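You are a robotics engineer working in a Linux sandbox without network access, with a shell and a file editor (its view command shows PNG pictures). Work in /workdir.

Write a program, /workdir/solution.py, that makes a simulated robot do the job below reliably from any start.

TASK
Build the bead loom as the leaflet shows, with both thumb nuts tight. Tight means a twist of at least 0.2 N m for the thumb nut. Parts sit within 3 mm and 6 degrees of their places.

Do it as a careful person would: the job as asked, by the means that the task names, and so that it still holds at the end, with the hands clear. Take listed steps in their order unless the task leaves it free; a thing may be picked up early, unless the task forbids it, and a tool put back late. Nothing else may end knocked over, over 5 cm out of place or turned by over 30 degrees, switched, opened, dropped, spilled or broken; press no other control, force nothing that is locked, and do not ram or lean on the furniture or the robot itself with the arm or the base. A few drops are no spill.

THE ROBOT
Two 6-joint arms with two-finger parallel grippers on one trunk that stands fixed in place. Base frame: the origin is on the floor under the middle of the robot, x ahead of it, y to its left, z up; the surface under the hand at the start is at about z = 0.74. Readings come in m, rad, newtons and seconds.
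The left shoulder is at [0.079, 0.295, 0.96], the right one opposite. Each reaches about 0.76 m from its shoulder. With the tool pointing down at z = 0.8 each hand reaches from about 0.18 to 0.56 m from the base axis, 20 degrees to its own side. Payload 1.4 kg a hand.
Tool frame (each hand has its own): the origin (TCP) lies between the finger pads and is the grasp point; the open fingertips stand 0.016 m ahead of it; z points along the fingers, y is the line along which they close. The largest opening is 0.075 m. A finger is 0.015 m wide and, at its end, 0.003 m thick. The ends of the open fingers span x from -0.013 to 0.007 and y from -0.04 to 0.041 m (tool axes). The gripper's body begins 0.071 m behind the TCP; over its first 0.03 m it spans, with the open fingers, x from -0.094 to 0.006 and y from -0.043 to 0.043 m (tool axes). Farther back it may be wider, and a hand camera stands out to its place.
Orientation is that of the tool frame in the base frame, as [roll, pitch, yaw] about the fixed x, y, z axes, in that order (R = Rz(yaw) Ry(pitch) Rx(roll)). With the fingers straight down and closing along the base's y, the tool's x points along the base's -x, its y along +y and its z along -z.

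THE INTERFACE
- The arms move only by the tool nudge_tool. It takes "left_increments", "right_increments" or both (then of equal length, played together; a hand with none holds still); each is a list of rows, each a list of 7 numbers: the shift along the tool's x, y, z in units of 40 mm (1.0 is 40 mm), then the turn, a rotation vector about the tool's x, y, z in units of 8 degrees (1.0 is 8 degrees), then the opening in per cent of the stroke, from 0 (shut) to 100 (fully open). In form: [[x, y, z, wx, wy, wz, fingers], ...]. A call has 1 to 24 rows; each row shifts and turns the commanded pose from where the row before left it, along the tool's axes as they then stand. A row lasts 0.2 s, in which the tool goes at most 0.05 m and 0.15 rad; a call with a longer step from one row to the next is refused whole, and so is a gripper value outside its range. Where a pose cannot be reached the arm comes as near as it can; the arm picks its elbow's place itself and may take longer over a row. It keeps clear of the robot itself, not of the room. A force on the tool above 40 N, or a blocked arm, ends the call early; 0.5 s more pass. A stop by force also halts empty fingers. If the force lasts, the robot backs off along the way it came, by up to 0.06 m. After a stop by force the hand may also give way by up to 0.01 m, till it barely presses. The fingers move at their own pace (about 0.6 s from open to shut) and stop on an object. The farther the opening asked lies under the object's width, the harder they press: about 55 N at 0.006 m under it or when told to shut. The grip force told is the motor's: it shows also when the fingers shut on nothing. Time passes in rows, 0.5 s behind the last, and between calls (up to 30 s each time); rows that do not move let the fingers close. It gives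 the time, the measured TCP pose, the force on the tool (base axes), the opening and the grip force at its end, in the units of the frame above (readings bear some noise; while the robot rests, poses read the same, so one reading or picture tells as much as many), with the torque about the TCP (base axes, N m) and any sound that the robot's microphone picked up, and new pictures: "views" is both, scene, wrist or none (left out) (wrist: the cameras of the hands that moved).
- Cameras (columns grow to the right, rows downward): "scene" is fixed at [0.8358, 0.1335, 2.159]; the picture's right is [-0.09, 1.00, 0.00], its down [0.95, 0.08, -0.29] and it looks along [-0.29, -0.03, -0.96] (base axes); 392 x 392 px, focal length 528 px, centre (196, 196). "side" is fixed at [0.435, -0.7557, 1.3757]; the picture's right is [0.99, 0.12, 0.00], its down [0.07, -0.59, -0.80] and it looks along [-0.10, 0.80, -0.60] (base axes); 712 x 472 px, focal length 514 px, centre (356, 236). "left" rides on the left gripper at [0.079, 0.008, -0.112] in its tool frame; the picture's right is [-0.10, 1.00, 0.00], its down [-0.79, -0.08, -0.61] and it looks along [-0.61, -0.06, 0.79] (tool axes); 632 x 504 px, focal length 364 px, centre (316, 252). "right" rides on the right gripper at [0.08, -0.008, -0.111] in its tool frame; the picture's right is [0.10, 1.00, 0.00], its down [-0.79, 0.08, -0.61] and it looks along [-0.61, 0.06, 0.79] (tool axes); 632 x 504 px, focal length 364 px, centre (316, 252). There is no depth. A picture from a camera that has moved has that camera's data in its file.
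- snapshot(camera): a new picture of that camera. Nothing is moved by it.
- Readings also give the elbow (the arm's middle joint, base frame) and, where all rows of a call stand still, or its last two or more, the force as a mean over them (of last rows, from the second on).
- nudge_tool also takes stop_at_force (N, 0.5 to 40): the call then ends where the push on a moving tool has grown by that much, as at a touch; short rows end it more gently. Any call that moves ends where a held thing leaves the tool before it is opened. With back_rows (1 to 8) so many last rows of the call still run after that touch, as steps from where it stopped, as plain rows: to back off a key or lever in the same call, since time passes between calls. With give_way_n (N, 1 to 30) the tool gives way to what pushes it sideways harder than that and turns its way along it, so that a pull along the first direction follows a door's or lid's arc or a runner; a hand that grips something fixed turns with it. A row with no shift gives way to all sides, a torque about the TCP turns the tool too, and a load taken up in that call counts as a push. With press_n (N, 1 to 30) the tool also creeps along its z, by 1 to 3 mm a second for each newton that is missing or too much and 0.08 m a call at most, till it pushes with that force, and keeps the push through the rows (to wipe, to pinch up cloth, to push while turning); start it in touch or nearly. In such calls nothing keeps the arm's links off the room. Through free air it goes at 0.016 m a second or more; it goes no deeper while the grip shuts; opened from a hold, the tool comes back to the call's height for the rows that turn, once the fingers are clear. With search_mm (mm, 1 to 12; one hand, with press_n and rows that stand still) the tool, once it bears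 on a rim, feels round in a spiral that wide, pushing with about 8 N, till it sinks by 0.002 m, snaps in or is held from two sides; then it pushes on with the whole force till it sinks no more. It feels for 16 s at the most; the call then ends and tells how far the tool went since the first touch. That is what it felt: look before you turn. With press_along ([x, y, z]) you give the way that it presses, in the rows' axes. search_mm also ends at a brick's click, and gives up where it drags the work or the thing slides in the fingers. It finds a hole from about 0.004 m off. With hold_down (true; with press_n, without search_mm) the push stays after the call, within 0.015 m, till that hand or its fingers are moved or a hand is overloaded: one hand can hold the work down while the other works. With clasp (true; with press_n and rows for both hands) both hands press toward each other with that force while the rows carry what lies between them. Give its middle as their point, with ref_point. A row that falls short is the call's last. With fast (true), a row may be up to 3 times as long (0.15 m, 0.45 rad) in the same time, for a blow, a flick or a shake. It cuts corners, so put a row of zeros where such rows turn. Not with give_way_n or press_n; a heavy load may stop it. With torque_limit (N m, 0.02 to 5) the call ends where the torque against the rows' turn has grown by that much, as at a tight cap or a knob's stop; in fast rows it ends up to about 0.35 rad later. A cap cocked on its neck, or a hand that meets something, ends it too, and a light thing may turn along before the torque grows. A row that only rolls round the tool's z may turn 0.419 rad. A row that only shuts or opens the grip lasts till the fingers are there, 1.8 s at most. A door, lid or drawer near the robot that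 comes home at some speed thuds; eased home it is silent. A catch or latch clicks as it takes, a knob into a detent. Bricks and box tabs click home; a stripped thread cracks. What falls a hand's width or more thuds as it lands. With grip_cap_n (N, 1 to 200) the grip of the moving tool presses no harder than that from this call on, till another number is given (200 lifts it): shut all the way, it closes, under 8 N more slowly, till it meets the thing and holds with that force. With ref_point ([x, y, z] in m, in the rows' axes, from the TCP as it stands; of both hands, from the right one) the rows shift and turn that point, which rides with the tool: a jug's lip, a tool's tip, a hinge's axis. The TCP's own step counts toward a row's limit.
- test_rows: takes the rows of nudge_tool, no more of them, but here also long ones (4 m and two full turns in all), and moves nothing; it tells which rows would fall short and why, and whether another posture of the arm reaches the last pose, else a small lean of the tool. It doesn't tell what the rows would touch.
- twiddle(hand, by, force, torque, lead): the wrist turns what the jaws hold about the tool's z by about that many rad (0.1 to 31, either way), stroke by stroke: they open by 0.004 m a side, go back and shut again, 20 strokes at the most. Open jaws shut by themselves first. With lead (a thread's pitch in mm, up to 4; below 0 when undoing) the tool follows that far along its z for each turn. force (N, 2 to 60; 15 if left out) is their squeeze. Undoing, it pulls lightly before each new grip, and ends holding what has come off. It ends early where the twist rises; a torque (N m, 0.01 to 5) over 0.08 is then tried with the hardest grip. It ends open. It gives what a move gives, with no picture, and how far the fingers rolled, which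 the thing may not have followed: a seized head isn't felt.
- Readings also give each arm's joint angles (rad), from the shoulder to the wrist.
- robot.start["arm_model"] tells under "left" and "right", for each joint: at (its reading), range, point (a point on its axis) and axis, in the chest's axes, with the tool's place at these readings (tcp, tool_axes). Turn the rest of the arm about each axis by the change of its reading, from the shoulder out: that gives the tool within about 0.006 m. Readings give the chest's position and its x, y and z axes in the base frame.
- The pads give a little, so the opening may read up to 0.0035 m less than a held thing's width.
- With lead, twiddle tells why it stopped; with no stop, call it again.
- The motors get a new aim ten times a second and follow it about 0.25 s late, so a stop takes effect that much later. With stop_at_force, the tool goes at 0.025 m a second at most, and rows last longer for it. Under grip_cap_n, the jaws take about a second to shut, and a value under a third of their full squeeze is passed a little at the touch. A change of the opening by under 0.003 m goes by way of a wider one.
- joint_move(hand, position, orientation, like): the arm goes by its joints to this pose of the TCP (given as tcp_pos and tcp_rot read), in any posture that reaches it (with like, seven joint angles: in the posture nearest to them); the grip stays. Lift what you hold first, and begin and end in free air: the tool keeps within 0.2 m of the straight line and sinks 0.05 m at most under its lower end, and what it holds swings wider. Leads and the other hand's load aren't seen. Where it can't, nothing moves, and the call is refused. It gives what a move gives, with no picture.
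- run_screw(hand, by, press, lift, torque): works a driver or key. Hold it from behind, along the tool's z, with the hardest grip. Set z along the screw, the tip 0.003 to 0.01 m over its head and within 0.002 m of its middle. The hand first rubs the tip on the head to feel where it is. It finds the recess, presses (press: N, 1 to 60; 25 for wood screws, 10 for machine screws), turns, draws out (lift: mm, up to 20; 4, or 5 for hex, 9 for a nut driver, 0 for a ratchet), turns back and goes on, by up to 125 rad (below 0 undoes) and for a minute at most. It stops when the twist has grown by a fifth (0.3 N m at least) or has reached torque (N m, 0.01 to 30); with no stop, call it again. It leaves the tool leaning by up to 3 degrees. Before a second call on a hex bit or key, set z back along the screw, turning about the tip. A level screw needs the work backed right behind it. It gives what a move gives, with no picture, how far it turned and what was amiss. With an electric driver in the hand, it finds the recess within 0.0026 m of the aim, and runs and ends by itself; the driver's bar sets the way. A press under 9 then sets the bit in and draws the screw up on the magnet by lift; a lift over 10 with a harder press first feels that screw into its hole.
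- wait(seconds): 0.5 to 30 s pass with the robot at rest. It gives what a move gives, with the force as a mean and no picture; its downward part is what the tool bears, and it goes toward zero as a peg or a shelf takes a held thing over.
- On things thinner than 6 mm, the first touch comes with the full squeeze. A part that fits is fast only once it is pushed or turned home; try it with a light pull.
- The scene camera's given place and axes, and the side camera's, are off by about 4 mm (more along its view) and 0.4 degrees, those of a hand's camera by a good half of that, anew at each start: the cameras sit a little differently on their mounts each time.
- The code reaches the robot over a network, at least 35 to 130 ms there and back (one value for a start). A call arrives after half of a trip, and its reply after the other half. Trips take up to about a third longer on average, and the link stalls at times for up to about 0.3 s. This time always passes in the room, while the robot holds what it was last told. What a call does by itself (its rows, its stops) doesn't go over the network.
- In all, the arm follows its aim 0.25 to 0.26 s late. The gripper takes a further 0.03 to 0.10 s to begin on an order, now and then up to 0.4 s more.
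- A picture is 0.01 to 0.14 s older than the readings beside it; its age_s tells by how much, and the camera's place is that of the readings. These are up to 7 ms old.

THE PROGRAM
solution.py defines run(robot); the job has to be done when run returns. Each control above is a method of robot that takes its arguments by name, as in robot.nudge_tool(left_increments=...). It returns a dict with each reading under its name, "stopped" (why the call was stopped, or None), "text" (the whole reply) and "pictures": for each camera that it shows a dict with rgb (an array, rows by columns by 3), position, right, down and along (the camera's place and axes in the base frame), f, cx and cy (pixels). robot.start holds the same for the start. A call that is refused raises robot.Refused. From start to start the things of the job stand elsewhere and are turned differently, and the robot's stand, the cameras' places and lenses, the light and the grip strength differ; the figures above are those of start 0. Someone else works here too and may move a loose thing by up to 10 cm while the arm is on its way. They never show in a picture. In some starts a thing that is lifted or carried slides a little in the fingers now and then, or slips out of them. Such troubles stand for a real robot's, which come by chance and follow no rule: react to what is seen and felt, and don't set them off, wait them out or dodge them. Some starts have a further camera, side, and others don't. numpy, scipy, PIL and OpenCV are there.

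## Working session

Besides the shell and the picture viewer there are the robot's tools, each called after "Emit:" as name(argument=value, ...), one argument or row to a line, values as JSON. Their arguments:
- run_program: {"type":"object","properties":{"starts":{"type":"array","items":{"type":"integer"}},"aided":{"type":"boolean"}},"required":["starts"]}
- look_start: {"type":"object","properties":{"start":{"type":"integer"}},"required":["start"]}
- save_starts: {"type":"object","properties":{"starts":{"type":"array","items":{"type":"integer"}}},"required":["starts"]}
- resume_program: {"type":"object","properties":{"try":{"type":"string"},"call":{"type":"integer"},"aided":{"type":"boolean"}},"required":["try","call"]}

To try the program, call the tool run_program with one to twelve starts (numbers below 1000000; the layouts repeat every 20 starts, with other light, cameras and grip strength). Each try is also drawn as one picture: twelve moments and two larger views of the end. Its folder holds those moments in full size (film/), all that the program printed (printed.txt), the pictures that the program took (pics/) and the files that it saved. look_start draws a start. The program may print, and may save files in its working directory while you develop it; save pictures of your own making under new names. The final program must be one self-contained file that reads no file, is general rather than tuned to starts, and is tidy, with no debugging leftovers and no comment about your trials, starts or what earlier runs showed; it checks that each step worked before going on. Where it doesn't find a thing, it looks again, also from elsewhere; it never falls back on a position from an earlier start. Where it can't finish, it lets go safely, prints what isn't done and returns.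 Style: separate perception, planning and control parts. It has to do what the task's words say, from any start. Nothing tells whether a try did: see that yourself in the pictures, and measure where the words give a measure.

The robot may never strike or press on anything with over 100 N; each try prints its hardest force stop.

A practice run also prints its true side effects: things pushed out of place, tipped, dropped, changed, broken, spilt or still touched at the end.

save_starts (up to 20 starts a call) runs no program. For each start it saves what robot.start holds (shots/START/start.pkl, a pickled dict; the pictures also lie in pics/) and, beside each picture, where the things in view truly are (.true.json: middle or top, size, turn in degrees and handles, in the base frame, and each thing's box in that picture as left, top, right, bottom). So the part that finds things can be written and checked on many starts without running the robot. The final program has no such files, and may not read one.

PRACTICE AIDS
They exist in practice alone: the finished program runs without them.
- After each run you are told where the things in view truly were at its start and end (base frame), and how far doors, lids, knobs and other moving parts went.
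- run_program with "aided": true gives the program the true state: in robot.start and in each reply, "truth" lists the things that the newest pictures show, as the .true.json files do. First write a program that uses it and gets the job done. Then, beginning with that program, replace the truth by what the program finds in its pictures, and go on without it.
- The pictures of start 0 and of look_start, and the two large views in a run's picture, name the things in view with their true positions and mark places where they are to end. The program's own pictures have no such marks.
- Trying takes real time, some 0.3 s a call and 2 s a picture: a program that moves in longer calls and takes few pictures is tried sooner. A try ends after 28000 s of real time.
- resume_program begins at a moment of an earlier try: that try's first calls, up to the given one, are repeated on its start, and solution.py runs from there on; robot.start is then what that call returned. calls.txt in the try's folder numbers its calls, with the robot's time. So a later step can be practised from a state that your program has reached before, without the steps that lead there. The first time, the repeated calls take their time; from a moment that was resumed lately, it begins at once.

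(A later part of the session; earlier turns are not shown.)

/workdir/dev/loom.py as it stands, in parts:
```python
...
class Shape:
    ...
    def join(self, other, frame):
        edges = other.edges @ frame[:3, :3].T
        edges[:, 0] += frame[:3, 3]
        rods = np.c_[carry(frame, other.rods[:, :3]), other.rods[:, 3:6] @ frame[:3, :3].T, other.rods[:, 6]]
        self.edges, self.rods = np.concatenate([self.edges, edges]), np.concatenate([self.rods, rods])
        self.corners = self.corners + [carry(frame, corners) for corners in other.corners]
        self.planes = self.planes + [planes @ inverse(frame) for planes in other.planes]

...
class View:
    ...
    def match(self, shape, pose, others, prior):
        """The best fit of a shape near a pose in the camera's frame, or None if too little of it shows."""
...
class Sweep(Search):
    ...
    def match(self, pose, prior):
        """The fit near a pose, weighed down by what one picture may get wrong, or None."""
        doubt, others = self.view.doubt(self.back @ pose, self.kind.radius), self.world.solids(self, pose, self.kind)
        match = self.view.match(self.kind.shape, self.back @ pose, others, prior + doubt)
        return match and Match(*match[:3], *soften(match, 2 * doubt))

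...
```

```bash
cd /workdir && cat > dev/t74.py <<'E'
import glob,re,ast,sys,numpy as np
for run in sorted(sum((glob.glob(f'/workdir/runs/{p}_*') for p in sys.argv[1:]),[])):
    steps=[]; head=''
    for l in open(run+'/log.txt'):
        m=re.match(r'\[(\d+) \d+s\] (strokes|step|nut at) (.*)',l)
        if not m: continue
        if m[2]=='strokes': head=m[3]
        elif m[2]=='step':
            a=m[3].split(' ',3)
            try: tr=ast.literal_eval(a[3])
            except Exception: continue
            base=[t for t in tr if t[0]=='base']; nuts=[t for t in tr if 'nut' in t[0]]
            if base and nuts: steps.append((int(m[1]),float(a[1]),base[0][2],nuts))
        elif steps:
            pos=lambda t:tuple(np.round(t[1][:2],3))
            last=steps[-1][3]; best=None
            for cand in last:
                ser=[(n,T,min(ns,key=lambda t:np.hypot(t[1][0]-cand[1][0],t[1][1]-cand[1][1]))[2]-b) for n,T,b,ns in steps]
                y=np.unwrap([s[2] for s in ser],period=360)
                if best is None or np.ptp(y)>best[0]: best=np.ptp(y),ser,y
            _,ser,y=best
            print(run[-8:],head[0],head.split()[1].rjust(2),' '.join('%d:%d'%(a-y[-1],s[1]) for s,a in list(zip(ser,y))[-11:])); steps=[]
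E
python dev/t74.py 030 032 034 039
```

```text
start120 l 20 38:18 29:27 25:30 21:30 18:37 14:42 10:44 7:49 4:53 0:59
start120 l 20 36:20 26:30 22:30 19:32 15:41 11:42 7:48 4:52 0:58
start121 l 20 27:22 18:31 14:33 10:37 7:40 3:50 0:56
start121 l 20 31:24 22:37 18:40 14:39 10:47 7:44 4:52 0:59
start122 l 25 35:23 26:32 22:33 18:39 14:43 10:47 7:47 3:52 0:58
start122 r 20 33:22 23:31 20:32 16:36 13:42 9:41 5:50 3:53 0:56
start123 l 20 40:18 30:24 21:29 17:37 13:38 10:44 6:47 3:53 0:58
start123 r 20 30:28 26:26 22:32 19:37 14:41 11:45 7:46 4:49 0:60
start124 l 20 38:20 29:28 25:27 22:34 17:38 14:38 10:47 7:49 3:55 0:61
start124 r 20 41:18 32:24 23:30 18:37 15:39 11:48 7:47 4:55 0:59
start125 l 20 33:25 30:23 20:32 17:38 13:36 9:47 6:53 5:50 4:53 0:59
start125 r 20 33:22 24:28 21:33 17:35 13:40 9:44 6:50 3:53 0:61
start126 l 20 19:32 15:32 11:40 8:45 4:49 0:59
start126 r 20 22:29 18:32 14:34 10:39 6:43 3:49 0:56
start127 l 20 39:19 30:26 26:27 22:32 18:37 15:39 11:44 8:49 4:52 0:57
start127 r 20 42:18 33:26 29:26 25:27 22:35 18:34 14:40 10:46 7:48 4:56 0:63
start128 l 20 60:13 50:16 40:18 31:22 21:29 17:30 13:38 10:40 7:49 3:51 0:57
start128 r 25 40:20 31:31 27:30 23:37 20:35 16:43 13:48 11:48 7:52 1:60 0:54
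start129 l 20 33:28 30:33 26:32 22:38 18:37 15:40 14:47 10:49 7:51 4:52 0:62
start129 r 20 34:28 31:31 27:29 24:33 20:37 16:46 13:49 9:47 6:52 3:58 0:64
start130 l 20 42:19 33:27 29:27 25:30 21:31 17:36 14:41 10:43 7:44 4:51 0:59
start130 r 20 37:28 33:25 29:31 25:38 21:36 18:42 14:49 12:49 9:54 3:60 0:65
start131 l 20 53:13 43:14 33:22 24:30 20:30 16:35 13:39 10:38 6:43 4:52 0:53
start131 r 20 56:9 47:19 37:22 28:26 24:31 20:38 17:35 13:42 9:44 3:55 0:55
start132 l 20 49:15 39:24 29:27 26:26 22:32 18:37 14:41 11:49 7:50 3:54 0:65
start132 l 20 62:14 52:12 42:19 32:22 22:30 19:30 15:38 11:42 7:50 4:51 0:61
start133 l 20 47:15 37:21 27:27 24:32 20:29 16:38 13:34 9:47 6:46 3:52 0:53
start133 l 20 61:11 51:8 41:16 31:17 22:28 18:29 14:31 10:33 7:38 5:42 0:46
start134 l 20 46:18 36:22 27:26 23:30 20:26 16:34 12:38 9:42 6:45 4:51 0:55
start134 r 20 52:14 43:19 33:25 29:23 20:36 17:40 13:43 10:44 6:50 3:53 0:57
start135 l 20 56:16 46:13 36:20 27:27 23:25 19:36 16:35 12:44 9:46 3:55 0:52
start135 l 20 41:14 32:25 28:29 24:30 21:33 17:34 13:36 10:44 6:46 3:50 0:56
start136 l 20 57:13 47:16 37:21 28:28 25:29 20:31 17:34 14:44 11:43 4:50 0:58
start136 r 25 55:14 45:20 35:22 26:27 22:29 18:34 15:37 11:40 7:46 4:52 0:56
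start137 l 20 56:15 47:17 37:21 28:28 24:27 20:38 17:36 14:39 11:45 4:55 0:57
start137 r 20 48:24 38:19 29:26 25:27 21:35 18:39 14:42 10:41 6:49 3:54 0:55
start138 l 20 54:13 44:19 35:20 25:25 21:32 18:37 14:36 10:45 7:48 3:55 0:55
start138 r 20 65:12 55:12 46:11 36:15 27:24 18:35 14:35 11:43 7:45 4:53 0:55
start139 l 20 54:11 44:16 34:22 25:30 21:32 17:35 14:42 10:41 7:49 3:50 0:56
start139 r 30 45:20 35:27 32:25 28:34 24:37 20:37 17:46 13:47 10:54 3:60 0:70
start140 l 20 35:25 30:30 27:29 23:30 20:35 16:42 13:46 10:49 7:51 3:53 0:60
start140 l 20 55:13 44:15 35:22 25:30 22:30 18:33 14:35 10:44 6:41 3:54 0:51
start141 l 20 57:12 47:15 38:20 28:28 24:32 21:35 17:37 14:39 11:48 4:59 0:62
start141 l 20 47:16 37:19 28:27 24:28 20:26 17:34 13:39 10:39 6:45 2:48 0:57
start142 r 35 74:13 64:16 54:25 44:17 34:14 26:38 21:16 11:18 2:20 0:67 0:66
start142 r 20 57:15 47:18 37:25 33:19 24:34 20:33 16:45 12:40 9:38 3:54 0:56
start143 l 20 57:15 47:15 37:19 28:26 24:25 20:31 17:30 14:35 11:36 4:52 0:59
start143 r 20 60:12 50:15 40:18 31:23 21:31 17:32 14:36 10:39 6:47 3:52 0:55
start144 l 20 49:15 39:16 30:27 26:29 22:28 18:36 15:38 11:41 6:47 3:52 0:54
start144 r 20 53:17 44:18 34:22 24:31 21:35 17:39 13:39 10:45 7:48 4:54 0:58
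start145 l 20 48:17 39:20 29:27 25:30 21:33 18:36 14:43 10:43 7:51 3:52 0:57
start145 r 20 55:13 45:18 36:24 26:30 22:33 19:35 15:40 11:42 7:48 3:52 0:58
start146 l 20 60:11 50:20 41:19 31:24 21:31 18:37 14:42 10:43 7:47 3:53 0:58
start146 r 20 52:14 42:14 32:20 23:25 19:30 15:29 12:35 9:38 6:43 5:44 0:50
tart2005 l 20 57:12 47:20 37:21 28:27 24:30 21:33 17:38 14:38 11:40 4:53 0:60
tart2005 r 20 47:16 37:23 29:28 25:31 22:33 18:33 14:42 10:45 7:50 4:53 0:60
```

```bash
cd /workdir && wc -l src/*.py && grep -n "def \|^class \|^[A-Z_]* = " src/p8*.py
```

```text
   155 src/p0_geometry.py
   237 src/p1_shapes.py
   137 src/p2_estimate.py
   168 src/p3_view.py
   226 src/p4_world.py
   227 src/p5_find.py
   412 src/p6_plan.py
   142 src/p7_arm.py
   559 src/p8_job.py
  2263 total
5:class Worker:
11:    def __init__(self, robot):
20:    def note(self, *words):
23:    def view(self, arm):
27:    def see(self, arm, first=(), sure=()):
44:    def doubt(self, body, matches):
49:    def travel(self, arm, goal, look=True):
54:    def park(self, arm):
59:    def use(self, hand):
66:    def check_grip(self, arm):
72:    def look_from(self, hand, lookout, first=(), calibrate=False):
86:    def look_from_above(self):
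91:    def survey(self):
100:    def search(self, body, attempt):
121:    def sweep(self, body, hand):
143:    def inspect(self, bodies):
157:    def aim_at(self, arm, goal, run_up, point, tolerance, bodies):
169:    def grip(self, plan):
175:        def above(height):
196:    def pick(self, plan):
208:    def put_down(self, body, pose):
215:    def lower(self, body, pose):
225:    def drag(self, plan, goal):
240:    def rake(self, plan):
245:        def above(height):
261:    def insert(self, body, seat, local):
265:        def above(height):
268:        def height():
297:    def sink(self, arm, above, height, depth):
318:    def tighten(self, nut, seat):
328:        def at(heading):
331:        def swing(start, end, lifts=(0,), **options):
376:    def wrench(self, arm, at, heading, last):
401:class Job:
406:    def __init__(self, robot):
411:    def is_filled(self, index):
414:    def is_done(self, index):
417:    def undone(self):
420:    def locate(self, bodies):
431:    def draw_base_near(self):
438:    def fetch(self, spare, empty):
466:    def lay_aside(self, part, seat=None):
474:    def fill(self, index):
501:    def step(self, index):
511:    def recover(self):
521:    def build(self):
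539:    def finish(self):
552:def run(robot):
```

```bash
cd /workdir && cat src/p8*.py
```

```text
# ==================================================================================================
# Control: looking, picking, inserting and tightening
# ==================================================================================================

class Worker:
    """The skills of both arms. Each one checks its result and raises Trouble if it did not work."""

    SEATED, SLIDE = 2.4, 5.5
    TIGHT, STALLED = 0.52, 0.40  # torque readings in N m, which include the wrist's friction

    def __init__(self, robot):
        self.robot, self.world = robot, World()
        self.base, self.turned = self.world.base, Counter()
        self.arms = {hand: Arm(robot, hand) for hand in self.world.hands.values()}
        picture = robot.start["pictures"]["scene"]
        axes = np.transpose([picture["right"], picture["down"], picture["along"]])
        place = pose_of(Rotation.from_matrix(axes).as_matrix(), np.array(picture["position"]) * 1000)
        self.scene = Frame(self.world.filter, None, place, spread(6, 6, 10, 0.6, 0.6, 0.6))

    def note(self, *words):
        pass

    def view(self, arm):
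        pictures = arm.reply["pictures"] or self.robot.snapshot(camera=arm.name)["pictures"]
        return View(pictures[arm.name], arm.hand.camera)

    def see(self, arm, first=(), sure=()):
        """Updates the world from the arm's newest picture. The bodies in sure must not be missed in it."""
        view = self.view(arm)
        if self.base in sure and self.base.known and self.world.base_fit(view) < World.SURE_FIT:
            self.note("second look")
            arm.pause(look=True)
            view = self.view(arm)
            self.world.relocate(view)
        matches = self.world.observe(view, first)
        for body in sure:
            match = matches.get(body)
            if not body.known or match and match.count > 30 and match.score < World.GOOD_FIT:
                if body.parent is not arm.hand:
                    self.doubt(body, matches)
                raise Trouble(f"the {body.kind.name} is not where it was")
        return matches

    def doubt(self, body, matches):
        """Gives up the place of a body that did not show, or that of its holder if that did not either."""
        holder = matches.get(body.parent)
        (body.parent if body.parent and not (holder and holder.score > World.SURE_FIT) else body).lose()

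    def travel(self, arm, goal, look=True):
        if arm.calls > 4:
            arm.reset()
        arm.follow(route(self.world, arm.hand, goal), look, rest=3)

    def park(self, arm):
        goal = parking_pose(arm.hand.side)
        if norm(arm.hand.pose[:3, 3] - goal[:3, 3]) > 45:
            self.travel(arm, goal, look=False)

    def use(self, hand):
        """The hand's arm, after the other one has made room."""
        for other, arm in self.arms.items():
            if other is not hand:
                self.park(arm)
        return self.arms[hand]

    def check_grip(self, arm):
        """Gives up a part that has left the fingers."""
        for body in self.world.held(arm.hand):
            if arm.opening > 0 or arm.hand.width < 4:
                body.lose()

    def look_from(self, hand, lookout, first=(), calibrate=False):
        """Looks at the table from a pose, also for what is missing there. Returns the matches."""
        arm = self.use(hand)
        arm.opening = arm.opening if self.world.held(hand) else FULL_OPENING
        try:
            self.travel(arm, lookout)
        except Trouble:
            self.check_grip(arm)
        if calibrate:
            self.world.calibrate(self.view(arm))
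        matches = self.see(arm, first)
        Search(self.world, self.view(arm)).discover(body for body in self.world.missing() if body.origin is None)
        return matches

    def look_from_above(self):
        """Looks for the large things with the fixed camera."""
        view = View(self.robot.snapshot(camera="scene")["pictures"]["scene"], self.scene)
        Search(self.world, view).discover([body for body in self.world.missing() if body.kind in (BASE, LEAFLET)])

    def survey(self):
        """Clears the view, then looks over the whole table, which also calibrates the arms."""
        for hand in sorted(self.arms, key=lambda hand: -hand.side * hand.pose[1, 3]):
            self.arms[hand].jump(joint_angles(hand.side, parking_pose(hand.side)))
        self.look_from_above()
        for hand in self.arms:
            for index, lookout in enumerate(lookouts(hand, LOOKOUTS)):
                self.look_from(hand, lookout, calibrate=index == 0)

    def search(self, body, attempt):
        """Looks for a missing body around its last place, if it had one, and then all over the table.

        Later attempts look from other places, and for a part in any stance.
        """
        last, aside = body.pose, shift(y=(0, 35, -35)[attempt])
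        hint, may_have_fallen = np.r_[last[:2, 3], TABLE], body.kind in STANCES and (last[2, 3] > 0 or attempt > 0)
        views = [(hand, aside @ lookout) for hand in self.arms for lookout in lookouts(hand, LOOKOUTS + MORE_LOOKOUTS)]
        views.sort(key=lambda view: off_centre(view[1], hint))
        views[6:] = sorted(views[6:], key=lambda view: view[0].side)
        for hand, lookout in close_views(self.world, hint) + views:
            self.look_from(hand, lookout)
            if may_have_fallen and not body.found:
                self.sweep(body, hand)
            if body.found:
                return
        body.local = last
        for arm in self.arms.values():
            self.park(arm)
        self.look_from_above()

    def sweep(self, body, hand):
        """Looks for a fallen part in the hand's picture. A find has to suit pictures from other sides as well."""
        sweeps, eye = [Sweep(self.world, self.view(self.arms[hand]), body.kind)], hand.camera.pose[:3, 3]
        hints = [Sighting(0, pose, False) for pose in (body.pose, body.origin) if pose is not None]
        finds = best_first(weigh(sweeps, guess) for guess in [*hints, *sweeps[0].guesses()])[:6]
        self.note("sweep", body.kind.name, finds[0].score, finds[0].pose[:3, 3])
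        if finds[0].score < 0.52:
            return
        middle = carry(finds[0].pose, body.kind.middle)
        views = [(hand, lookout) for hand, lookout in close_views(self.world, middle)
                 if unit(carry(lookout, CAMERA_PLACE) - middle) @ unit(eye - middle) < np.cos(15 * DEG)]
        for hand, lookout in views[:2]:
            self.look_from(hand, lookout)
            if body.found:
                return
            sweeps.append(Sweep(self.world, self.view(self.arms[hand]), body.kind))
            finds += best_first(weigh(sweeps[-1:], guess) for guess in sweeps[-1].guesses(middle))[:4]
        find = best_first(weigh(sweeps, guess) for guess in hints + finds)[0]
        self.note("SWEEP", body.kind.name, find.score, carry(find.pose, body.kind.middle), find.pose[:3, 2], find.pose[:3, 0], find.flat, len(sweeps))
        if find.score > 0.5:
            body.put_at(find.pose, find.flat)

    def inspect(self, bodies):
        """Looks at parts on the base from several sides, and gives up those that do not show."""
        scores = {body: [] for body in bodies}
        for hand, lookout in close_views(self.world, self.base.pose[:3, 3] + 40 * Z):
            for body, match in self.look_from(hand, lookout, [self.base, *bodies]).items():
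                if body in scores and match and match.count > 30:
                    scores[body].append(match.score)
            self.note("inspect", [(body.kind.name, np.round(found, 2).tolist()) for body, found in scores.items()])
            if all(max(found, default=0) > World.SURE_FIT for found in scores.values()):
                break
        for body, found in scores.items():
            if max(found, default=1) < World.GOOD_FIT:
                body.lose()

    def aim_at(self, arm, goal, run_up, point, tolerance, bodies):
        """Brings the tool to goal(), as seen, until a point of its frame is within tolerance sideways."""
        arm.reset()
        for attempt in range(5):
            arm.settle(goal(), shift(*run_up) @ goal())
            self.see(arm, bodies, bodies)
            miss = carry(arm.hand.pose, point) - carry(goal(), point)
            turned = norm(to_twist(inverse(goal()) @ arm.hand.pose)[3:])
            self.note("aim", miss, turned / DEG)
            if norm(miss[:2]) < tolerance * (1 + 0.2 * attempt) and abs(miss[2]) < 3 and turned < 1.5 * DEG:
                break

    def grip(self, plan):
        """Shuts the fingers on a part."""
        arm, body, grasp = self.use(plan.hand), plan.body, plan.grasp
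        bodies = [body.parent, body] if body.parent else [body]
        way, planned = upward(body.pose @ grasp.tool), body.pose

        def above(height):
            return shift(*way * height) @ body.pose @ grasp.tool

        arm.opening = min(grasp.width + 2 * plan.gap, FULL_OPENING)
        self.travel(arm, within_reach(arm.hand, above(grasp.depth + 35)))
        self.see(arm, bodies, [body])
        if norm(carry(planned, body.kind.hull) - carry(body.pose, body.kind.hull)).max() > 18:
            raise Trouble(f"the {body.kind.name} has moved")
        self.aim_at(arm, lambda: above(grasp.depth + 5), 10 * way, 8 * Z, 1.5, bodies)
        for _ in range(3):
            arm.glide(above(0), look=True)
            self.see(arm, bodies)
            miss = (arm.hand.pose - above(0))[:3, 3]
            self.note("at grasp", miss)
            if norm(miss[:2]) < 2.5 and miss[2] < 2:
                break
        arm.relax()
        arm.set_opening(0, grip_cap_n=200)
        if abs(arm.hand.width - grasp.width + 1) > 3.5:
            raise Trouble(f"the fingers closed to {arm.hand.width:.0f} mm on a {body.kind.name}")

    def pick(self, plan):
        """Lifts a part. A low one that has slid toward the fingertips is set back before it can fall."""
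        arm, body = self.arms[plan.hand], plan.body
        self.grip(plan)
        self.world.take(body, arm.hand)
        arm.glide(shift(z=22) @ arm.hand.pose, look=True)
        self.see(arm, [body], [body])
        self.note("in hand", to_twist(plan.grasp.tool @ body.local) * [1, 1, 1, 57, 57, 57], arm.hand.width)
        if body.kind is not CHEEK and (arm.hand.pose @ inverse(plan.grasp.tool) - body.pose)[2, 3] > self.SLIDE:
            self.lower(body, body.origin)
            raise Trouble(f"the {body.kind.name} slid in the fingers")

    def put_down(self, body, pose):
        """Lays a part on the table."""
        arm = self.use(body.parent)
        self.travel(arm, within_reach(arm.hand, shift(z=25) @ pose @ inverse(body.local)))
        self.see(arm, [body])
        self.lower(body, pose)

    def lower(self, body, pose):
        """Sets a part down in a pose close under it and lets go."""
        arm, tool = self.arms[body.parent], pose @ inverse(body.local)
        arm.glide(shift(z=-3) @ tool, 3, push=1.0)
        arm.relax()
        arm.set_opening(arm.hand.width + 12)
        body.put_on_table(shift(*(arm.hand.pose - tool)[:2, 3]) @ pose)
        arm.withdraw(30, look=True)
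        self.see(arm, [body], [body])

    def drag(self, plan, goal):
        """Slides the base by its pegs."""
        arm, base = self.arms[plan.hand], self.base
        self.grip(plan)
        hold = inverse(base.pose) @ arm.hand.pose
        for pose in between(base.pose, goal, 1 + int(separation(base.pose, goal, 150) / 50)):
            arm.glide(pose @ hold, 3, look=True)
            base.put_on_table(levelled(arm.hand.pose @ inverse(hold)))
            self.see(arm, [base], [base])
            self.note("dragged", to_twist(inverse(pose) @ base.pose) * [1, 1, 1, 57, 57, 57], arm.reply.get("truth"))
        arm.relax()
        arm.set_opening(FULL_OPENING)
        arm.withdraw(35, look=True)
        self.see(arm, [base], [base])

    def rake(self, plan):
        """Draws a part nearer with the tips of the shut fingers, after which it has to be found anew."""
        arm, body = self.use(plan.hand), plan.body
        local = inverse(body.pose) @ plan.tool

        def above(height):
            return shift(z=height) @ body.pose @ local

        arm.opening = 0
        self.travel(arm, within_reach(arm.hand, above(40)))
        self.see(arm, [body], [body])
        self.aim_at(arm, lambda: above(12), 10 * Z, 16 * Z, 2.0, [body])
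        arm.glide(above(-2), 3, push=1.5)
        self.note("rake from", (arm.hand.pose - above(0))[:3, 3])
        arm.glide(shift(*plan.pull) @ above(-3), 4, look=True, push=1.5)
        self.note("rake to", (arm.hand.pose - above(0))[:3, 3])
        body.local = shift(*plan.pull) @ body.pose
        body.lose()
        self.see(arm)
        arm.withdraw(40)

    def insert(self, body, seat, local):
        """Carries a part over its seat, feels it home into this pose on the base and lets go."""
        arm, base = self.use(body.parent), self.base

        def above(height):
            return base.pose @ shift(z=height) @ local @ inverse(body.local)

        def height():
            self.see(arm, [base, body])
            self.note("at", to_twist(inverse(base.pose @ local) @ body.pose) * [1, 1, 1, 57, 57, 57])
            return (body.pose - base.pose @ local)[2, 3]

        inward = base.pose[:3, 0] * -np.sign(local[0, 3]) * (8 if body.kind is BAR else 0)
        self.travel(arm, within_reach(arm.hand, shift(*2 * inward) @ above(seat.depth + 20)))
        self.see(arm, [base, body], [base, body])
        tip = carry(body.local, Z * (-TENON if body.kind is CHEEK else 0))
        for _ in range(3):
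            self.aim_at(arm, lambda: above(seat.depth + 3.5), 10 * Z + inward, tip, 1.1, [base, body])
            if self.sink(arm, above, height, seat.depth):
                break
            arm.glide(above(seat.depth + 8))
        else:
            raise Trouble(f"the {body.kind.name} does not go into its place")
        arm.relax()
        arm.set_opening(arm.hand.width + 9)
        self.world.seat(body, base, local)
        arm.withdraw(30, look=True)
        self.see(arm, [base, body], [body])
        self.note("seated", to_twist(inverse(base.pose @ local) @ body.pose) * [1, 1, 1, 57, 57, 57])
        if not is_seated(self.world, body, seat):
            self.world.seat(body, base, local)
            self.inspect([body])
        if body.known and not is_seated(self.world, body, seat):
            body.put_on_things(body.pose)
            raise Trouble(f"the {body.kind.name} sits askew")

    def sink(self, arm, above, height, depth):
        """Lowers a part from over its first touch, wiggling where it catches. Tells whether it is seated."""
        now, stuck = depth + 3.5, 0
        for _ in range(11):
            before = now
            if stuck:
                self.note("wiggle")
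                arm.wiggle(above(now), 1 + 2.5 * stuck, 30 * stuck, 2.5)
                now = height()
                stuck = (stuck + 1) * (now > before - 2.5)
            else:
                goal = max(depth - 5.5 if now > depth - 2 else now - 14, -2)
                arm.glide(above(goal), 4, look=True, push=1.0 * (goal < 0 and now < depth - 2))
                now = height()
                stuck = int(now > max(goal, 0) + 3 or now > before - 1.5)
            if now < (min(2 * self.SEATED, depth / 3) if stuck > 1 else self.SEATED):
                return True
            if stuck > 3:
                break
        return False

    def tighten(self, nut, seat):
        """Runs a nut down with light strokes, in which the fingers would slip on a snug one, then tightens it."""
        base, local = self.base, shift(z=-THREAD) @ seat.local
        strokes = choose_strokes(self.world, nut, base.pose @ local)
        if not strokes:
            raise Trouble("no hand has room to turn the nut")
        hand, tilt, headings = strokes
        arm, first, middle, last = self.use(hand), headings[0], headings[len(headings) // 2], headings[-1]
        self.note("strokes", hand.name, tilt, first, last)

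        def at(heading):
            return nut_tool(base.pose @ local, heading, tilt)

        def swing(start, end, lifts=(0,), **options):
            angles = start + (end - start) * eased(2 + int(abs(end - start) / 14))
            poses = [shift(z=lift) @ at(start) for lift in lifts[1:]] + [shift(z=lifts[-1]) @ at(a) for a in angles]
            arm.follow(np.array([hand.readings_at(pose) for pose in poses]), rest=2, fast=True, **options)

        arm.opening = NUT_OPENING
        self.travel(arm, within_reach(hand, shift(z=40) @ at(middle)))
        self.see(arm, [base, nut], [base, nut])
        self.aim_at(arm, lambda: shift(z=NUT_LIFT) @ at(middle), 10 * Z, 8 * Z, 1.5, [base])
        heading, snug = middle, False
        for stroke in range(int(4000 / (first - last))):
            lifts = np.linspace(0, NUT_LIFT, 4)[0 if stroke else -1:]
            swing(heading, first, lifts, look=True, opening=NUT_OPENING)
            self.see(arm, [base], [base])
            if arm.calls > 16:
                arm.reset()
            arm.glide(at(first), 7)
            self.note("stroke", self.turned[nut], (hand.pose - at(first))[:3, 3], arm.reply.get("truth"))
            if snug or self.turned[nut] + first - last > 360 * THREAD - 120:
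                heading, snug = self.wrench(arm, at, first, last), False
                if heading is None:
                    break
            else:
                try:
                    swing(first, last, opening=0, grip_cap_n=8)
                    snug = arm.twist() > 0.15
                except Trouble:
                    snug = True
                heading = min(headings, key=lambda angle: norm(to_twist(inverse(at(angle)) @ hand.pose)[3:]))
                self.note("   end", heading, (hand.pose - at(heading))[:3, 3], arm.twist() * 100, hand.width)
                if abs(hand.width - 25.5) > 3.5:
                    self.turned[nut] += first - last
                    raise Trouble("the fingers lost the nut")
            self.turned[nut] += first - (heading or last)
            nut.put(base, shift(z=max(0, THREAD - self.turned[nut] / 360)) @ local,
                    spread(0.3, 0.3, 1.5, 0.5, 0.5, 0), spread(0, 0, 3, 0, 0, 0))
        else:
            raise Trouble("the nut does not get tight")
        arm.relax()
        arm.set_opening(NUT_OPENING)
        nut.put(base, local, spread(0.3, 0.3, 1, 0.5, 0.5, 0), spread(0, 0, 3, 0, 0, 0))
        arm.withdraw(30, look=True)
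        self.see(arm, [base, nut])
        self.note("nut at", (nut.pose - base.pose @ local)[:3, 3], arm.reply.get("truth"))

    def wrench(self, arm, at, heading, last):
        """Turns the nut by small steps with a hard grip. Returns None once it is tight, else the heading reached."""
        arm.relax()
        arm.set_opening(0, grip_cap_n=200)
        if abs(arm.hand.width - 25) > 3.5:
            raise Trouble("the fingers missed the nut")
        before, twists = self.base.pose, [0.0]
        while heading > last:
            heading -= 10 if twists[-1] < 0.25 else 4
            arm.follow(np.array([arm.hand.readings_at(at(heading))]), look=twists[-1] > 0.3, push=2.0, rest=2)
            twists.append(arm.twist())
            if twists[-2] > 0.3:
                self.see(arm, [self.base])
            spun = -to_twist(inverse(before) @ self.base.pose)[5] / DEG
            self.note("step", heading, twists[-1] * 100, spun, arm.reply.get("truth"))
            if sum(twists[-2:]) / 2 > (self.STALLED if spun > 3 else self.TIGHT) or spun > 8:
                return None
        arm.relax()
        return heading


# ==================================================================================================
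# The job
# ==================================================================================================

class Job:
    """Goes through the steps of the leaflet, and sets each one right before going on."""

    ATTEMPTS, REMOTE = 12, 612

    def __init__(self, robot):
        self.worker = Worker(robot)
        self.world, self.seats, self.parts, self.tight = self.worker.world, [], {}, set()
        self.setbacks, self.vain_searches, self.dead_ends, self.shifts, self.insertions = (Counter() for _ in range(5))

    def is_filled(self, index):
        return index in self.parts and self.parts[index].parent is self.world.base

    def is_done(self, index):
        return self.is_filled(index) and (self.seats[index].kind is not NUT or self.parts[index] in self.tight)

    def undone(self):
        return [index for index in range(len(self.seats)) if not self.is_done(index)]

    def locate(self, bodies):
        """Looks for all that is missing, and harder for these bodies if none is known. Returns the known ones."""
        for body in self.world.missing():
            needed = not any(part.known for part in bodies) and any(body in (part, part.parent) for part in bodies)
            if not body.found and self.vain_searches[body] < (3 if needed else 1):
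                self.worker.search(body, self.vain_searches[body])
                self.vain_searches[body] += not body.found
        if not any(body.known for body in bodies):
            raise Trouble(f"the {bodies[0].kind.name} is nowhere to be seen")
        return [body for body in bodies if body.known]

    def draw_base_near(self):
        base = self.world.base
        if remoteness(base.pose) > self.REMOTE and self.shifts[base] < 4 and (drag := choose_drag(self.world)):
            self.shifts[base] += 1
            self.worker.note("drag", drag[0].hand.name, drag[0].cost, drag[1][:2])
            self.worker.drag(*drag)

    def fetch(self, spare, empty):
        """Takes a part for the first of the empty seats. One that lies awkwardly is only put in a better place."""
        part, plan = choose_pick(self.world, spare, empty[:len(spare)], self.setbacks)
        cost, stage = plan.cost if plan else np.inf, None
        if cost > RELAY and self.shifts[part] < 6:
            picks = pick_plans(self.world, part).values()
            easiest = min((pick.cost for pick in picks), default=np.inf)
            rake = easiest > RELAY and not part.parent and self.shifts[part] < 3 and choose_rake(self.world, part)
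            if rake and rake.cost + RELAY < easiest:
                self.shifts[part] += 1
                self.worker.note("rake", part.kind.name, cost, rake.hand.name, rake.cost, rake.pull)
                return self.worker.rake(rake)
            staged = choose_stage(self.world, part, picks, empty[0])
            if staged and staged.cost < cost:
                plan, stage = staged.plan, staged.pose
                self.shifts[part] += 1
        if not plan:
            self.dead_ends[part] += 1
            part.lose()
            raise Trouble(f"the {part.kind.name} cannot be brought to its place")
        self.worker.note("plan", part.kind.name, plan.hand.name, plan.cost, plan.gap, plan.grasp.width)
        self.setbacks[plan.key] += 0.6
        self.insertions[part] = 0
        self.worker.pick(plan)
        if stage is not None:
            self.worker.note("stage", stage[:3, 3])
            self.worker.put_down(part, stage)

    def lay_aside(self, part, seat=None):
        """Puts a part from a hand on the table, if it can be, so that it may be taken to the seat from there."""
        grasp = Grasp(inverse(part.local), part.parent.width, 0, 0)
        plans = [Plan(0, part.parent, part, grasp, 6, None)]
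        staged = seat and choose_stage(self.world, part, plans, seat) or choose_stage(self.world, part, plans, None)
        if staged:
            self.worker.put_down(part, staged.pose)

    def fill(self, index):
        """Brings a seat nearer to being filled: by taking a part, by moving one, or by putting it in."""
        seat, world = self.seats[index], self.world
        self.locate([world.base])
        spare = self.locate([body for body in world.bodies if body.kind is seat.kind and body.parent is not world.base])
        self.parts = {k: body for k, body in self.parts.items() if self.is_filled(k)}
        for body in spare:
            if not body.parent and is_seated(world, body, seat):
                self.parts[index] = body
                return world.seat(body, world.base, inverse(world.base.pose) @ body.pose)
        for body in world.in_hands():
            if body not in spare:
                self.lay_aside(body)
        if not world.in_hands():
            self.draw_base_near()
            empty = [other for k, other in enumerate(self.seats) if other.kind is seat.kind and k not in self.parts]
            turns = {body: (self.dead_ends[body], body.origin is None) for body in spare}
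            self.fetch([body for body in spare if turns[body] == min(turns.values())], empty)
        for part in set(world.in_hands()) & set(spare):
            local = choose_place(world, part, seat)
            self.insertions[part] += 1
            if local is None or self.insertions[part] % 3 == 0:
                self.lay_aside(part, seat)
            else:
                self.parts[index] = part
                self.worker.insert(part, seat, local)

    def step(self, index):
        if not self.is_filled(index):
            self.fill(index)
        if self.is_filled(index) and not self.is_done(index):
            self.locate([self.world.base])
            self.worker.tighten(self.parts[index], self.seats[index])
            self.tight.add(self.parts[index])
        if not self.undone():
            self.worker.inspect([part for part in self.parts.values() if part.kind in (ROLLER, REED, TEAL, RED)])

    def recover(self):
        """Finds out which hands still hold a part, opens the others and raises them all."""
        for hand, arm in self.worker.arms.items():
            self.worker.check_grip(arm)
            if hand.pose[2, 3] < TABLE + 130:
                arm.relax()
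                if not self.world.held(hand):
                    arm.set_opening(hand.width + 10 * (arm.opening == 0))
                arm.withdraw(45)

    def build(self):
        self.worker.survey()
        self.locate([self.world.base])
        self.world.mark_borders()
        self.seats, attempts, shaken = seats(self.world.base.pose), Counter(), False
        while self.undone() and attempts[index := self.undone()[0]] < self.ATTEMPTS:
            attempts[index] += 1
            try:
                if shaken:
                    self.recover()
                shaken = True
                self.step(index)
                shaken = False
                self.worker.note("done", index)
            except Trouble as trouble:
                self.worker.note("TROUBLE", trouble)
                print(f"Setback: {trouble}.")

    def finish(self):
        """Lets go of everything, moves the hands clear and reports."""
        with suppress(Trouble):
            self.recover()
            for part in self.world.in_hands():
                self.lay_aside(part)
        for arm in self.worker.arms.values():
            with suppress(Trouble):
                self.worker.park(arm)
        undone = [self.seats[index].kind.name for index in self.undone()] if self.seats else ["everything"]
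        print("Not done: " + ", ".join(undone) if undone else "The loom is built and both nuts are tight.")


def run(robot):
    job = Job(robot)
    try:
        job.build()
    except Trouble as trouble:
        print(f"Giving up: {trouble}.")
    finally:
        job.finish()
```

```bash
cd /workdir && cat src/p7*.py && grep -n "def choose_strokes" -A48 src/p6*.py && grep -n "def nut_tool" -A10 src/p6*.py && cat dev/t74.py
```

```text
# ==================================================================================================
# Control: one soft arm
# ==================================================================================================

class Trouble(Exception):
    """A step did not work as planned."""


class Arm:
    """Moves an arm along joint paths, with its command ahead of each joint by that joint's friction."""

    FRICTION = np.array([7, 18, 14, 14, 13, 13]) / 1000
    LEAD = np.array([6.7, 7, 11.5, 11.5, 11, 10.6]) / 1000
    BEARING, LIFTING = np.array([[0, 1.35, 0, 0, 0, 0], [0, 1, 1.7, 7, 12, 0]]) / 1000  # more lead for each N m
    RUN_UP = np.array([12, 12, 12, 15, 15, 15]) / 1000
    STIFFNESS = np.array([80, 80, 80, 10, 10, 10]) * 1000

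    def __init__(self, robot, hand):
        self.robot, self.hand, self.name = robot, hand, hand.name
        self.trims = {way: np.zeros(6) for way in (1, -1)}
        self.opening, self.calls = FULL_OPENING, 0
        self.read(robot.start)

    def read(self, reply, command=None):
        """Takes in the robot's reply to a command. Where that is not known, the readings stand in for it."""
        rotation = Rotation.from_euler("xyz", reply[self.name + "_tcp_rot"]).as_matrix()
        tool = pose_of(rotation, np.array(reply[self.name + "_tcp_pos"]) * 1000)
        self.reply, self.readings = reply, joint_angles(self.hand.side, tool)
        self.command = self.readings if command is None else command
        self.drive = np.clip((self.command - self.readings) / self.FRICTION, -1, 1)
        self.hand.read(self.readings, self.drive, 1000 * reply[self.name + "_width"])

    def twist(self):
        """The torque about the vertical that the motors feel against a clockwise turn, in N m."""
        return self.reply[self.name + "_wrist_torque"][2]

    def leads(self, way):
        """How far the command runs ahead of each joint that moves this way. Lifting a weight takes more."""
        weight = self.hand.parent.weight
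        return way * (self.LEAD + np.abs(weight) * (self.BEARING + self.LIFTING * (way * weight < 0))) + self.trims[way]

    def jump(self, q):
        """A move by the robot's own planner, if it agrees, after which the command is known exactly."""
        pose = tool_pose(self.hand.side, q)
        with suppress(self.robot.Refused):
            reply = self.robot.joint_move(hand=self.name, position=(pose[:3, 3] / 1000).tolist(),
                                          orientation=Rotation.from_matrix(pose[:3, :3]).as_euler("xyz").tolist(),
                                          like=np.insert(q, 2, 0).tolist())
            self.calls = 0
            self.read(reply, q)

    def reset(self):
        """Sets the command anew, since the robot's drifts from it with every call."""
        self.jump(self.command)

    def rows(self, commands, stride):
        rows, pose = [], tool_pose(self.hand.side, self.command)
        for command in commands:
            goal = tool_pose(self.hand.side, command)
            twist = to_twist(inverse(pose) @ goal)
            for step in between(pose, goal, 1 + int(max(norm(twist[:3]) / 48, norm(twist[3:]) / 0.145) / stride)):
                twist, pose = to_twist(inverse(pose) @ step), step
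                rows.append([*twist[:3] / 40, *twist[3:] / (8 * DEG), 100 * self.opening / FULL_OPENING])
        return np.array(rows).tolist()

    def play(self, commands, look=False, **options):
        """Sends joint commands, one set a row. If the robot halts, the command is set anew where it stands."""
        if not np.isfinite(commands).all():
            raise Trouble(f"the {self.name} arm is too short")
        rows = self.rows(commands, 3 if options.get("fast") else 1)
        for start in range(0, len(rows), 24):
            options[self.name + "_increments"] = rows[start:start + 24]
            try:
                reply = self.robot.nudge_tool(views="wrist" if look and start + 24 >= len(rows) else "none", **options)
            except self.robot.Refused as refusal:
                reply = self.robot.wait(seconds=0.5) | {"stopped": str(refusal)}
            if reply["stopped"] or "out of reach" in reply["text"]:
                self.read(reply)
                self.reset()
                raise Trouble(reply["stopped"] or f"the {self.name} arm fell short")
        self.calls += 1
        self.read(reply, commands[-1])

    def follow(self, path, look=False, opening=None, push=0.0, rest=1, **options):
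        """Sets the fingers, passes through joint readings, one set a row, and rests at the last.

        All the way the joints bear down on what the tool touches with push newtons.
        """
        pause = [] if opening is None else [self.command]
        self.opening = self.opening if opening is None else opening
        links = self.hand.parent.links
        load = -push * np.r_[Z, np.cross(links[-1][:3, 3], Z)] @ joint_twists(self.hand.side, links) / self.STIFFNESS
        steps = np.diff([self.readings, *path], axis=0)
        way = np.where(np.abs(steps) > 0.0008, np.sign(steps), np.clip(load / 0.004, -1, 1))
        commands = path + load + (self.leads(1) * (1 + way) + self.leads(-1) * (1 - way)) / 2
        self.play([*pause, *commands, *[commands[-1]] * rest], look, **options)

    def through(self, poses):
        return np.array([self.hand.readings_at(pose, self.drive) for pose in poses])

    def glide(self, goal, pace=5.0, look=False, push=0.0):
        """Moves the tool straight to the goal, by pace millimetres a row."""
        count = 1 + int(separation(self.hand.pose, goal, 50) / pace)
        self.follow(self.through(between(self.hand.pose, goal, count)), look, push=push)

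    def withdraw(self, distance, look=False):
        """Draws the fingers straight up and off, or as far as the arm can stretch."""
        goal = shift(*upward(self.hand.pose) * distance) @ self.hand.pose
        self.glide(within_reach(self.hand, goal), 8, look)

    def settle(self, goal, start):
        """Comes to the goal by way of the start, with every joint in steady motion, and looks."""
        first = self.hand.readings_at(within_reach(self.hand, start))
        way = np.where(self.hand.readings_at(goal) > first, 1, -1)
        last = self.hand.readings_at(goal, way)
        if not np.isfinite(last).all():
            raise Trouble(f"the {self.name} arm is too short")
        first = last - way * np.maximum(way * (last - first), self.RUN_UP)
        back = np.linspace(self.readings, first, 3 + int(np.abs(first - self.readings).max() / 0.03))[1:]
        self.follow(np.vstack([back, np.linspace(first, last, 4)[1:]]), look=True)
        for sign, trims in self.trims.items():
            trims[:] = np.clip(trims + 0.5 * (way == sign) * np.clip(last - self.readings, -0.01, 0.01), -0.013, 0.013)

    def wiggle(self, centre, radius, heading, push):
        """Bears down and rubs to and fro through the centre, so that a part on a rim finds its hole."""
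        rows = np.arange(1, 25)
        angles, offsets = (heading + 60 * ((rows - 1) // 8)) * DEG, radius * np.sin(rows * np.pi / 4)
        poses = [shift(x, y) @ centre for x, y in zip(offsets * np.cos(angles), offsets * np.sin(angles))]
        self.follow(np.array([self.hand.readings_at(pose) for pose in poses[:-2] + [centre]]), look=True, push=push)

    def relax(self):
        """Takes all load off the joints."""
        self.follow(np.array([self.readings]))

    def pause(self, look=False, **options):
        self.play([self.command] * 2, look, **options)

    def set_opening(self, opening, **options):
        self.opening = float(np.clip(opening, 0, FULL_OPENING))
        self.pause(**options)


352:def choose_strokes(world, nut, axis):
353-    """The hand, the tilt and the run of headings for the best clockwise stroke on a nut, or None.
354-
355-    The fingers are shut during a stroke, open at its ends, and lifted on their way back.
356-    """
357-    headings, strokes = np.arange(540, -1, -5), []
358-    for tilt in (0, 10, 15, 20, 25, 30, 35):
359-        tools = np.array([nut_tool(axis, heading, tilt) for heading in headings])
360-        shut, wide, lifted = (world.clearance(shift(z=lift) @ tools, gripper_points(opening), [nut])
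361-                              for opening, lift in ((26, 0), (NUT_OPENING, 0), (NUT_OPENING, NUT_LIFT)))
362-        for hand in world.hands.values():
363-            costs = pose_costs(hand, tools, NUT_LIFT + 5)
364-            usable = (shut > 3.5) & (lifted > 6) & (costs < 4)
365-            for first, last in itertools.combinations(np.flatnonzero(usable & (wide > 4.5)), 2):
366-                run = slice(first, last + 1)
367-                if 8 < last - first < 37 and usable[run].all():
368-                    room = min(shut[run].min(), wide[first], wide[last], 7)
369-                    merit = min(last - first, 32) - 4 * costs[run].mean() + 3 * room
370-                    strokes.append((merit, hand, tilt, headings[run]))
371-    return max(strokes, key=lambda stroke: stroke[0])[1:] if strokes else None
372-
373-
374-def eased(count):
375-    """Fractions of a way, one a row, that start and end slowly."""
376-    fractions = np.arange(1, count + 1) / count
377-    return fractions - 0.11 * np.sin(2 * np.pi * fractions)
378-
379-
380-def within_reach(hand, tool):
381-    """The pose, drawn toward the shoulder as far as the arm needs."""
382-    inward = unit((shoulder(hand.side) - tool[:3, 3]) * [1, 1, 0])
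383-    tools = np.array([shift(*inward * step) @ tool for step in np.arange(0, 200, 2)])
384-    return tools[np.isfinite(strain(hand, tools)).argmax()]
385-
386-
387-def between(first, last, count):
388-    """Poses along the straight way from one pose to another, the first left out."""
389-    twist = to_twist(inverse(first) @ last)
390-    return [first @ from_twist(twist * k / count) for k in range(1, count + 1)]
391-
392-
393-def route(world, hand, goal):
394-    """Joint readings, one set a row, that lead up, across at the lowest safe height and down to the goal."""
395-    held = world.held(hand)
396-    points = np.vstack([gripper_points(hand.width)] + [carry(body.local, body.kind.hull) for body in held])
397-    best = None
398-    for height in np.arange(55, 260, 25):
399-        tops = [shift(z=max(0, TABLE + height - carry(pose, points)[:, 2].min())) @ pose for pose in (hand.pose, goal)]
400-        up, down = ([hand.readings_at(within_reach(hand, pose))
347:def nut_tool(axis, heading, tilt):
348-    """The tool's pose on a nut that is anywhere on the thread over this seat."""
349-    return axis @ grasp_at((0, 0, 4.5), heading, tilt, 26, NUT_HEIGHT).tool
350-
351-
352-def choose_strokes(world, nut, axis):
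353-    """The hand, the tilt and the run of headings for the best clockwise stroke on a nut, or None.
354-
355-    The fingers are shut during a stroke, open at its ends, and lifted on their way back.
356-    """
357-    headings, strokes = np.arange(540, -1, -5), []
import glob,re,ast,sys,numpy as np
for run in sorted(sum((glob.glob(f'/workdir/runs/{p}_*') for p in sys.argv[1:]),[])):
    steps=[]; head=''
    for l in open(run+'/log.txt'):
        m=re.match(r'\[(\d+) \d+s\] (strokes|step|nut at) (.*)',l)
        if not m: continue
        if m[2]=='strokes': head=m[3]
        elif m[2]=='step':
            a=m[3].split(' ',3)
            try: tr=ast.literal_eval(a[3])
            except Exception: continue
            base=[t for t in tr if t[0]=='base']; nuts=[t for t in tr if 'nut' in t[0]]
            if base and nuts: steps.append((int(m[1]),float(a[1]),base[0][2],nuts))
        elif steps:
            pos=lambda t:tuple(np.round(t[1][:2],3))
            last=steps[-1][3]; best=None
            for cand in last:
                ser=[(n,T,min(ns,key=lambda t:np.hypot(t[1][0]-cand[1][0],t[1][1]-cand[1][1]))[2]-b) for n,T,b,ns in steps]
                y=np.unwrap([s[2] for s in ser],period=360)
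                if best is None or np.ptp(y)>best[0]: best=np.ptp(y),ser,y
            _,ser,y=best
            print(run[-8:],head[0],head.split()[1].rjust(2),' '.join('%d:%d'%(a-y[-1],s[1]) for s,a in list(zip(ser,y))[-11:])); steps=[]
```

```bash
cd /workdir && grep -n "strokes\|step\|nut at" runs/039_start142/printed.txt | cut -c1-200 | head -80; ls runs/039_start142 runs/039_start142/ov | head -30
```

```text
runs/039_start142:
calls.txt
ck_085.pkl
ck_123.pkl
ck_159.pkl
ck_181.pkl
ck_203.pkl
ck_226.pkl
ck_254.pkl
ck_473.pkl
ck_572.pkl
ck_595.pkl
ck_620.pkl
ck_643.pkl
ck_667.pkl
ck_694.pkl
film
film.png
log.pkl
log.txt
ov
pics
printed.txt
solution.py

runs/039_start142/ov:
004.jpg
005.jpg
006.jpg
007.jpg
```

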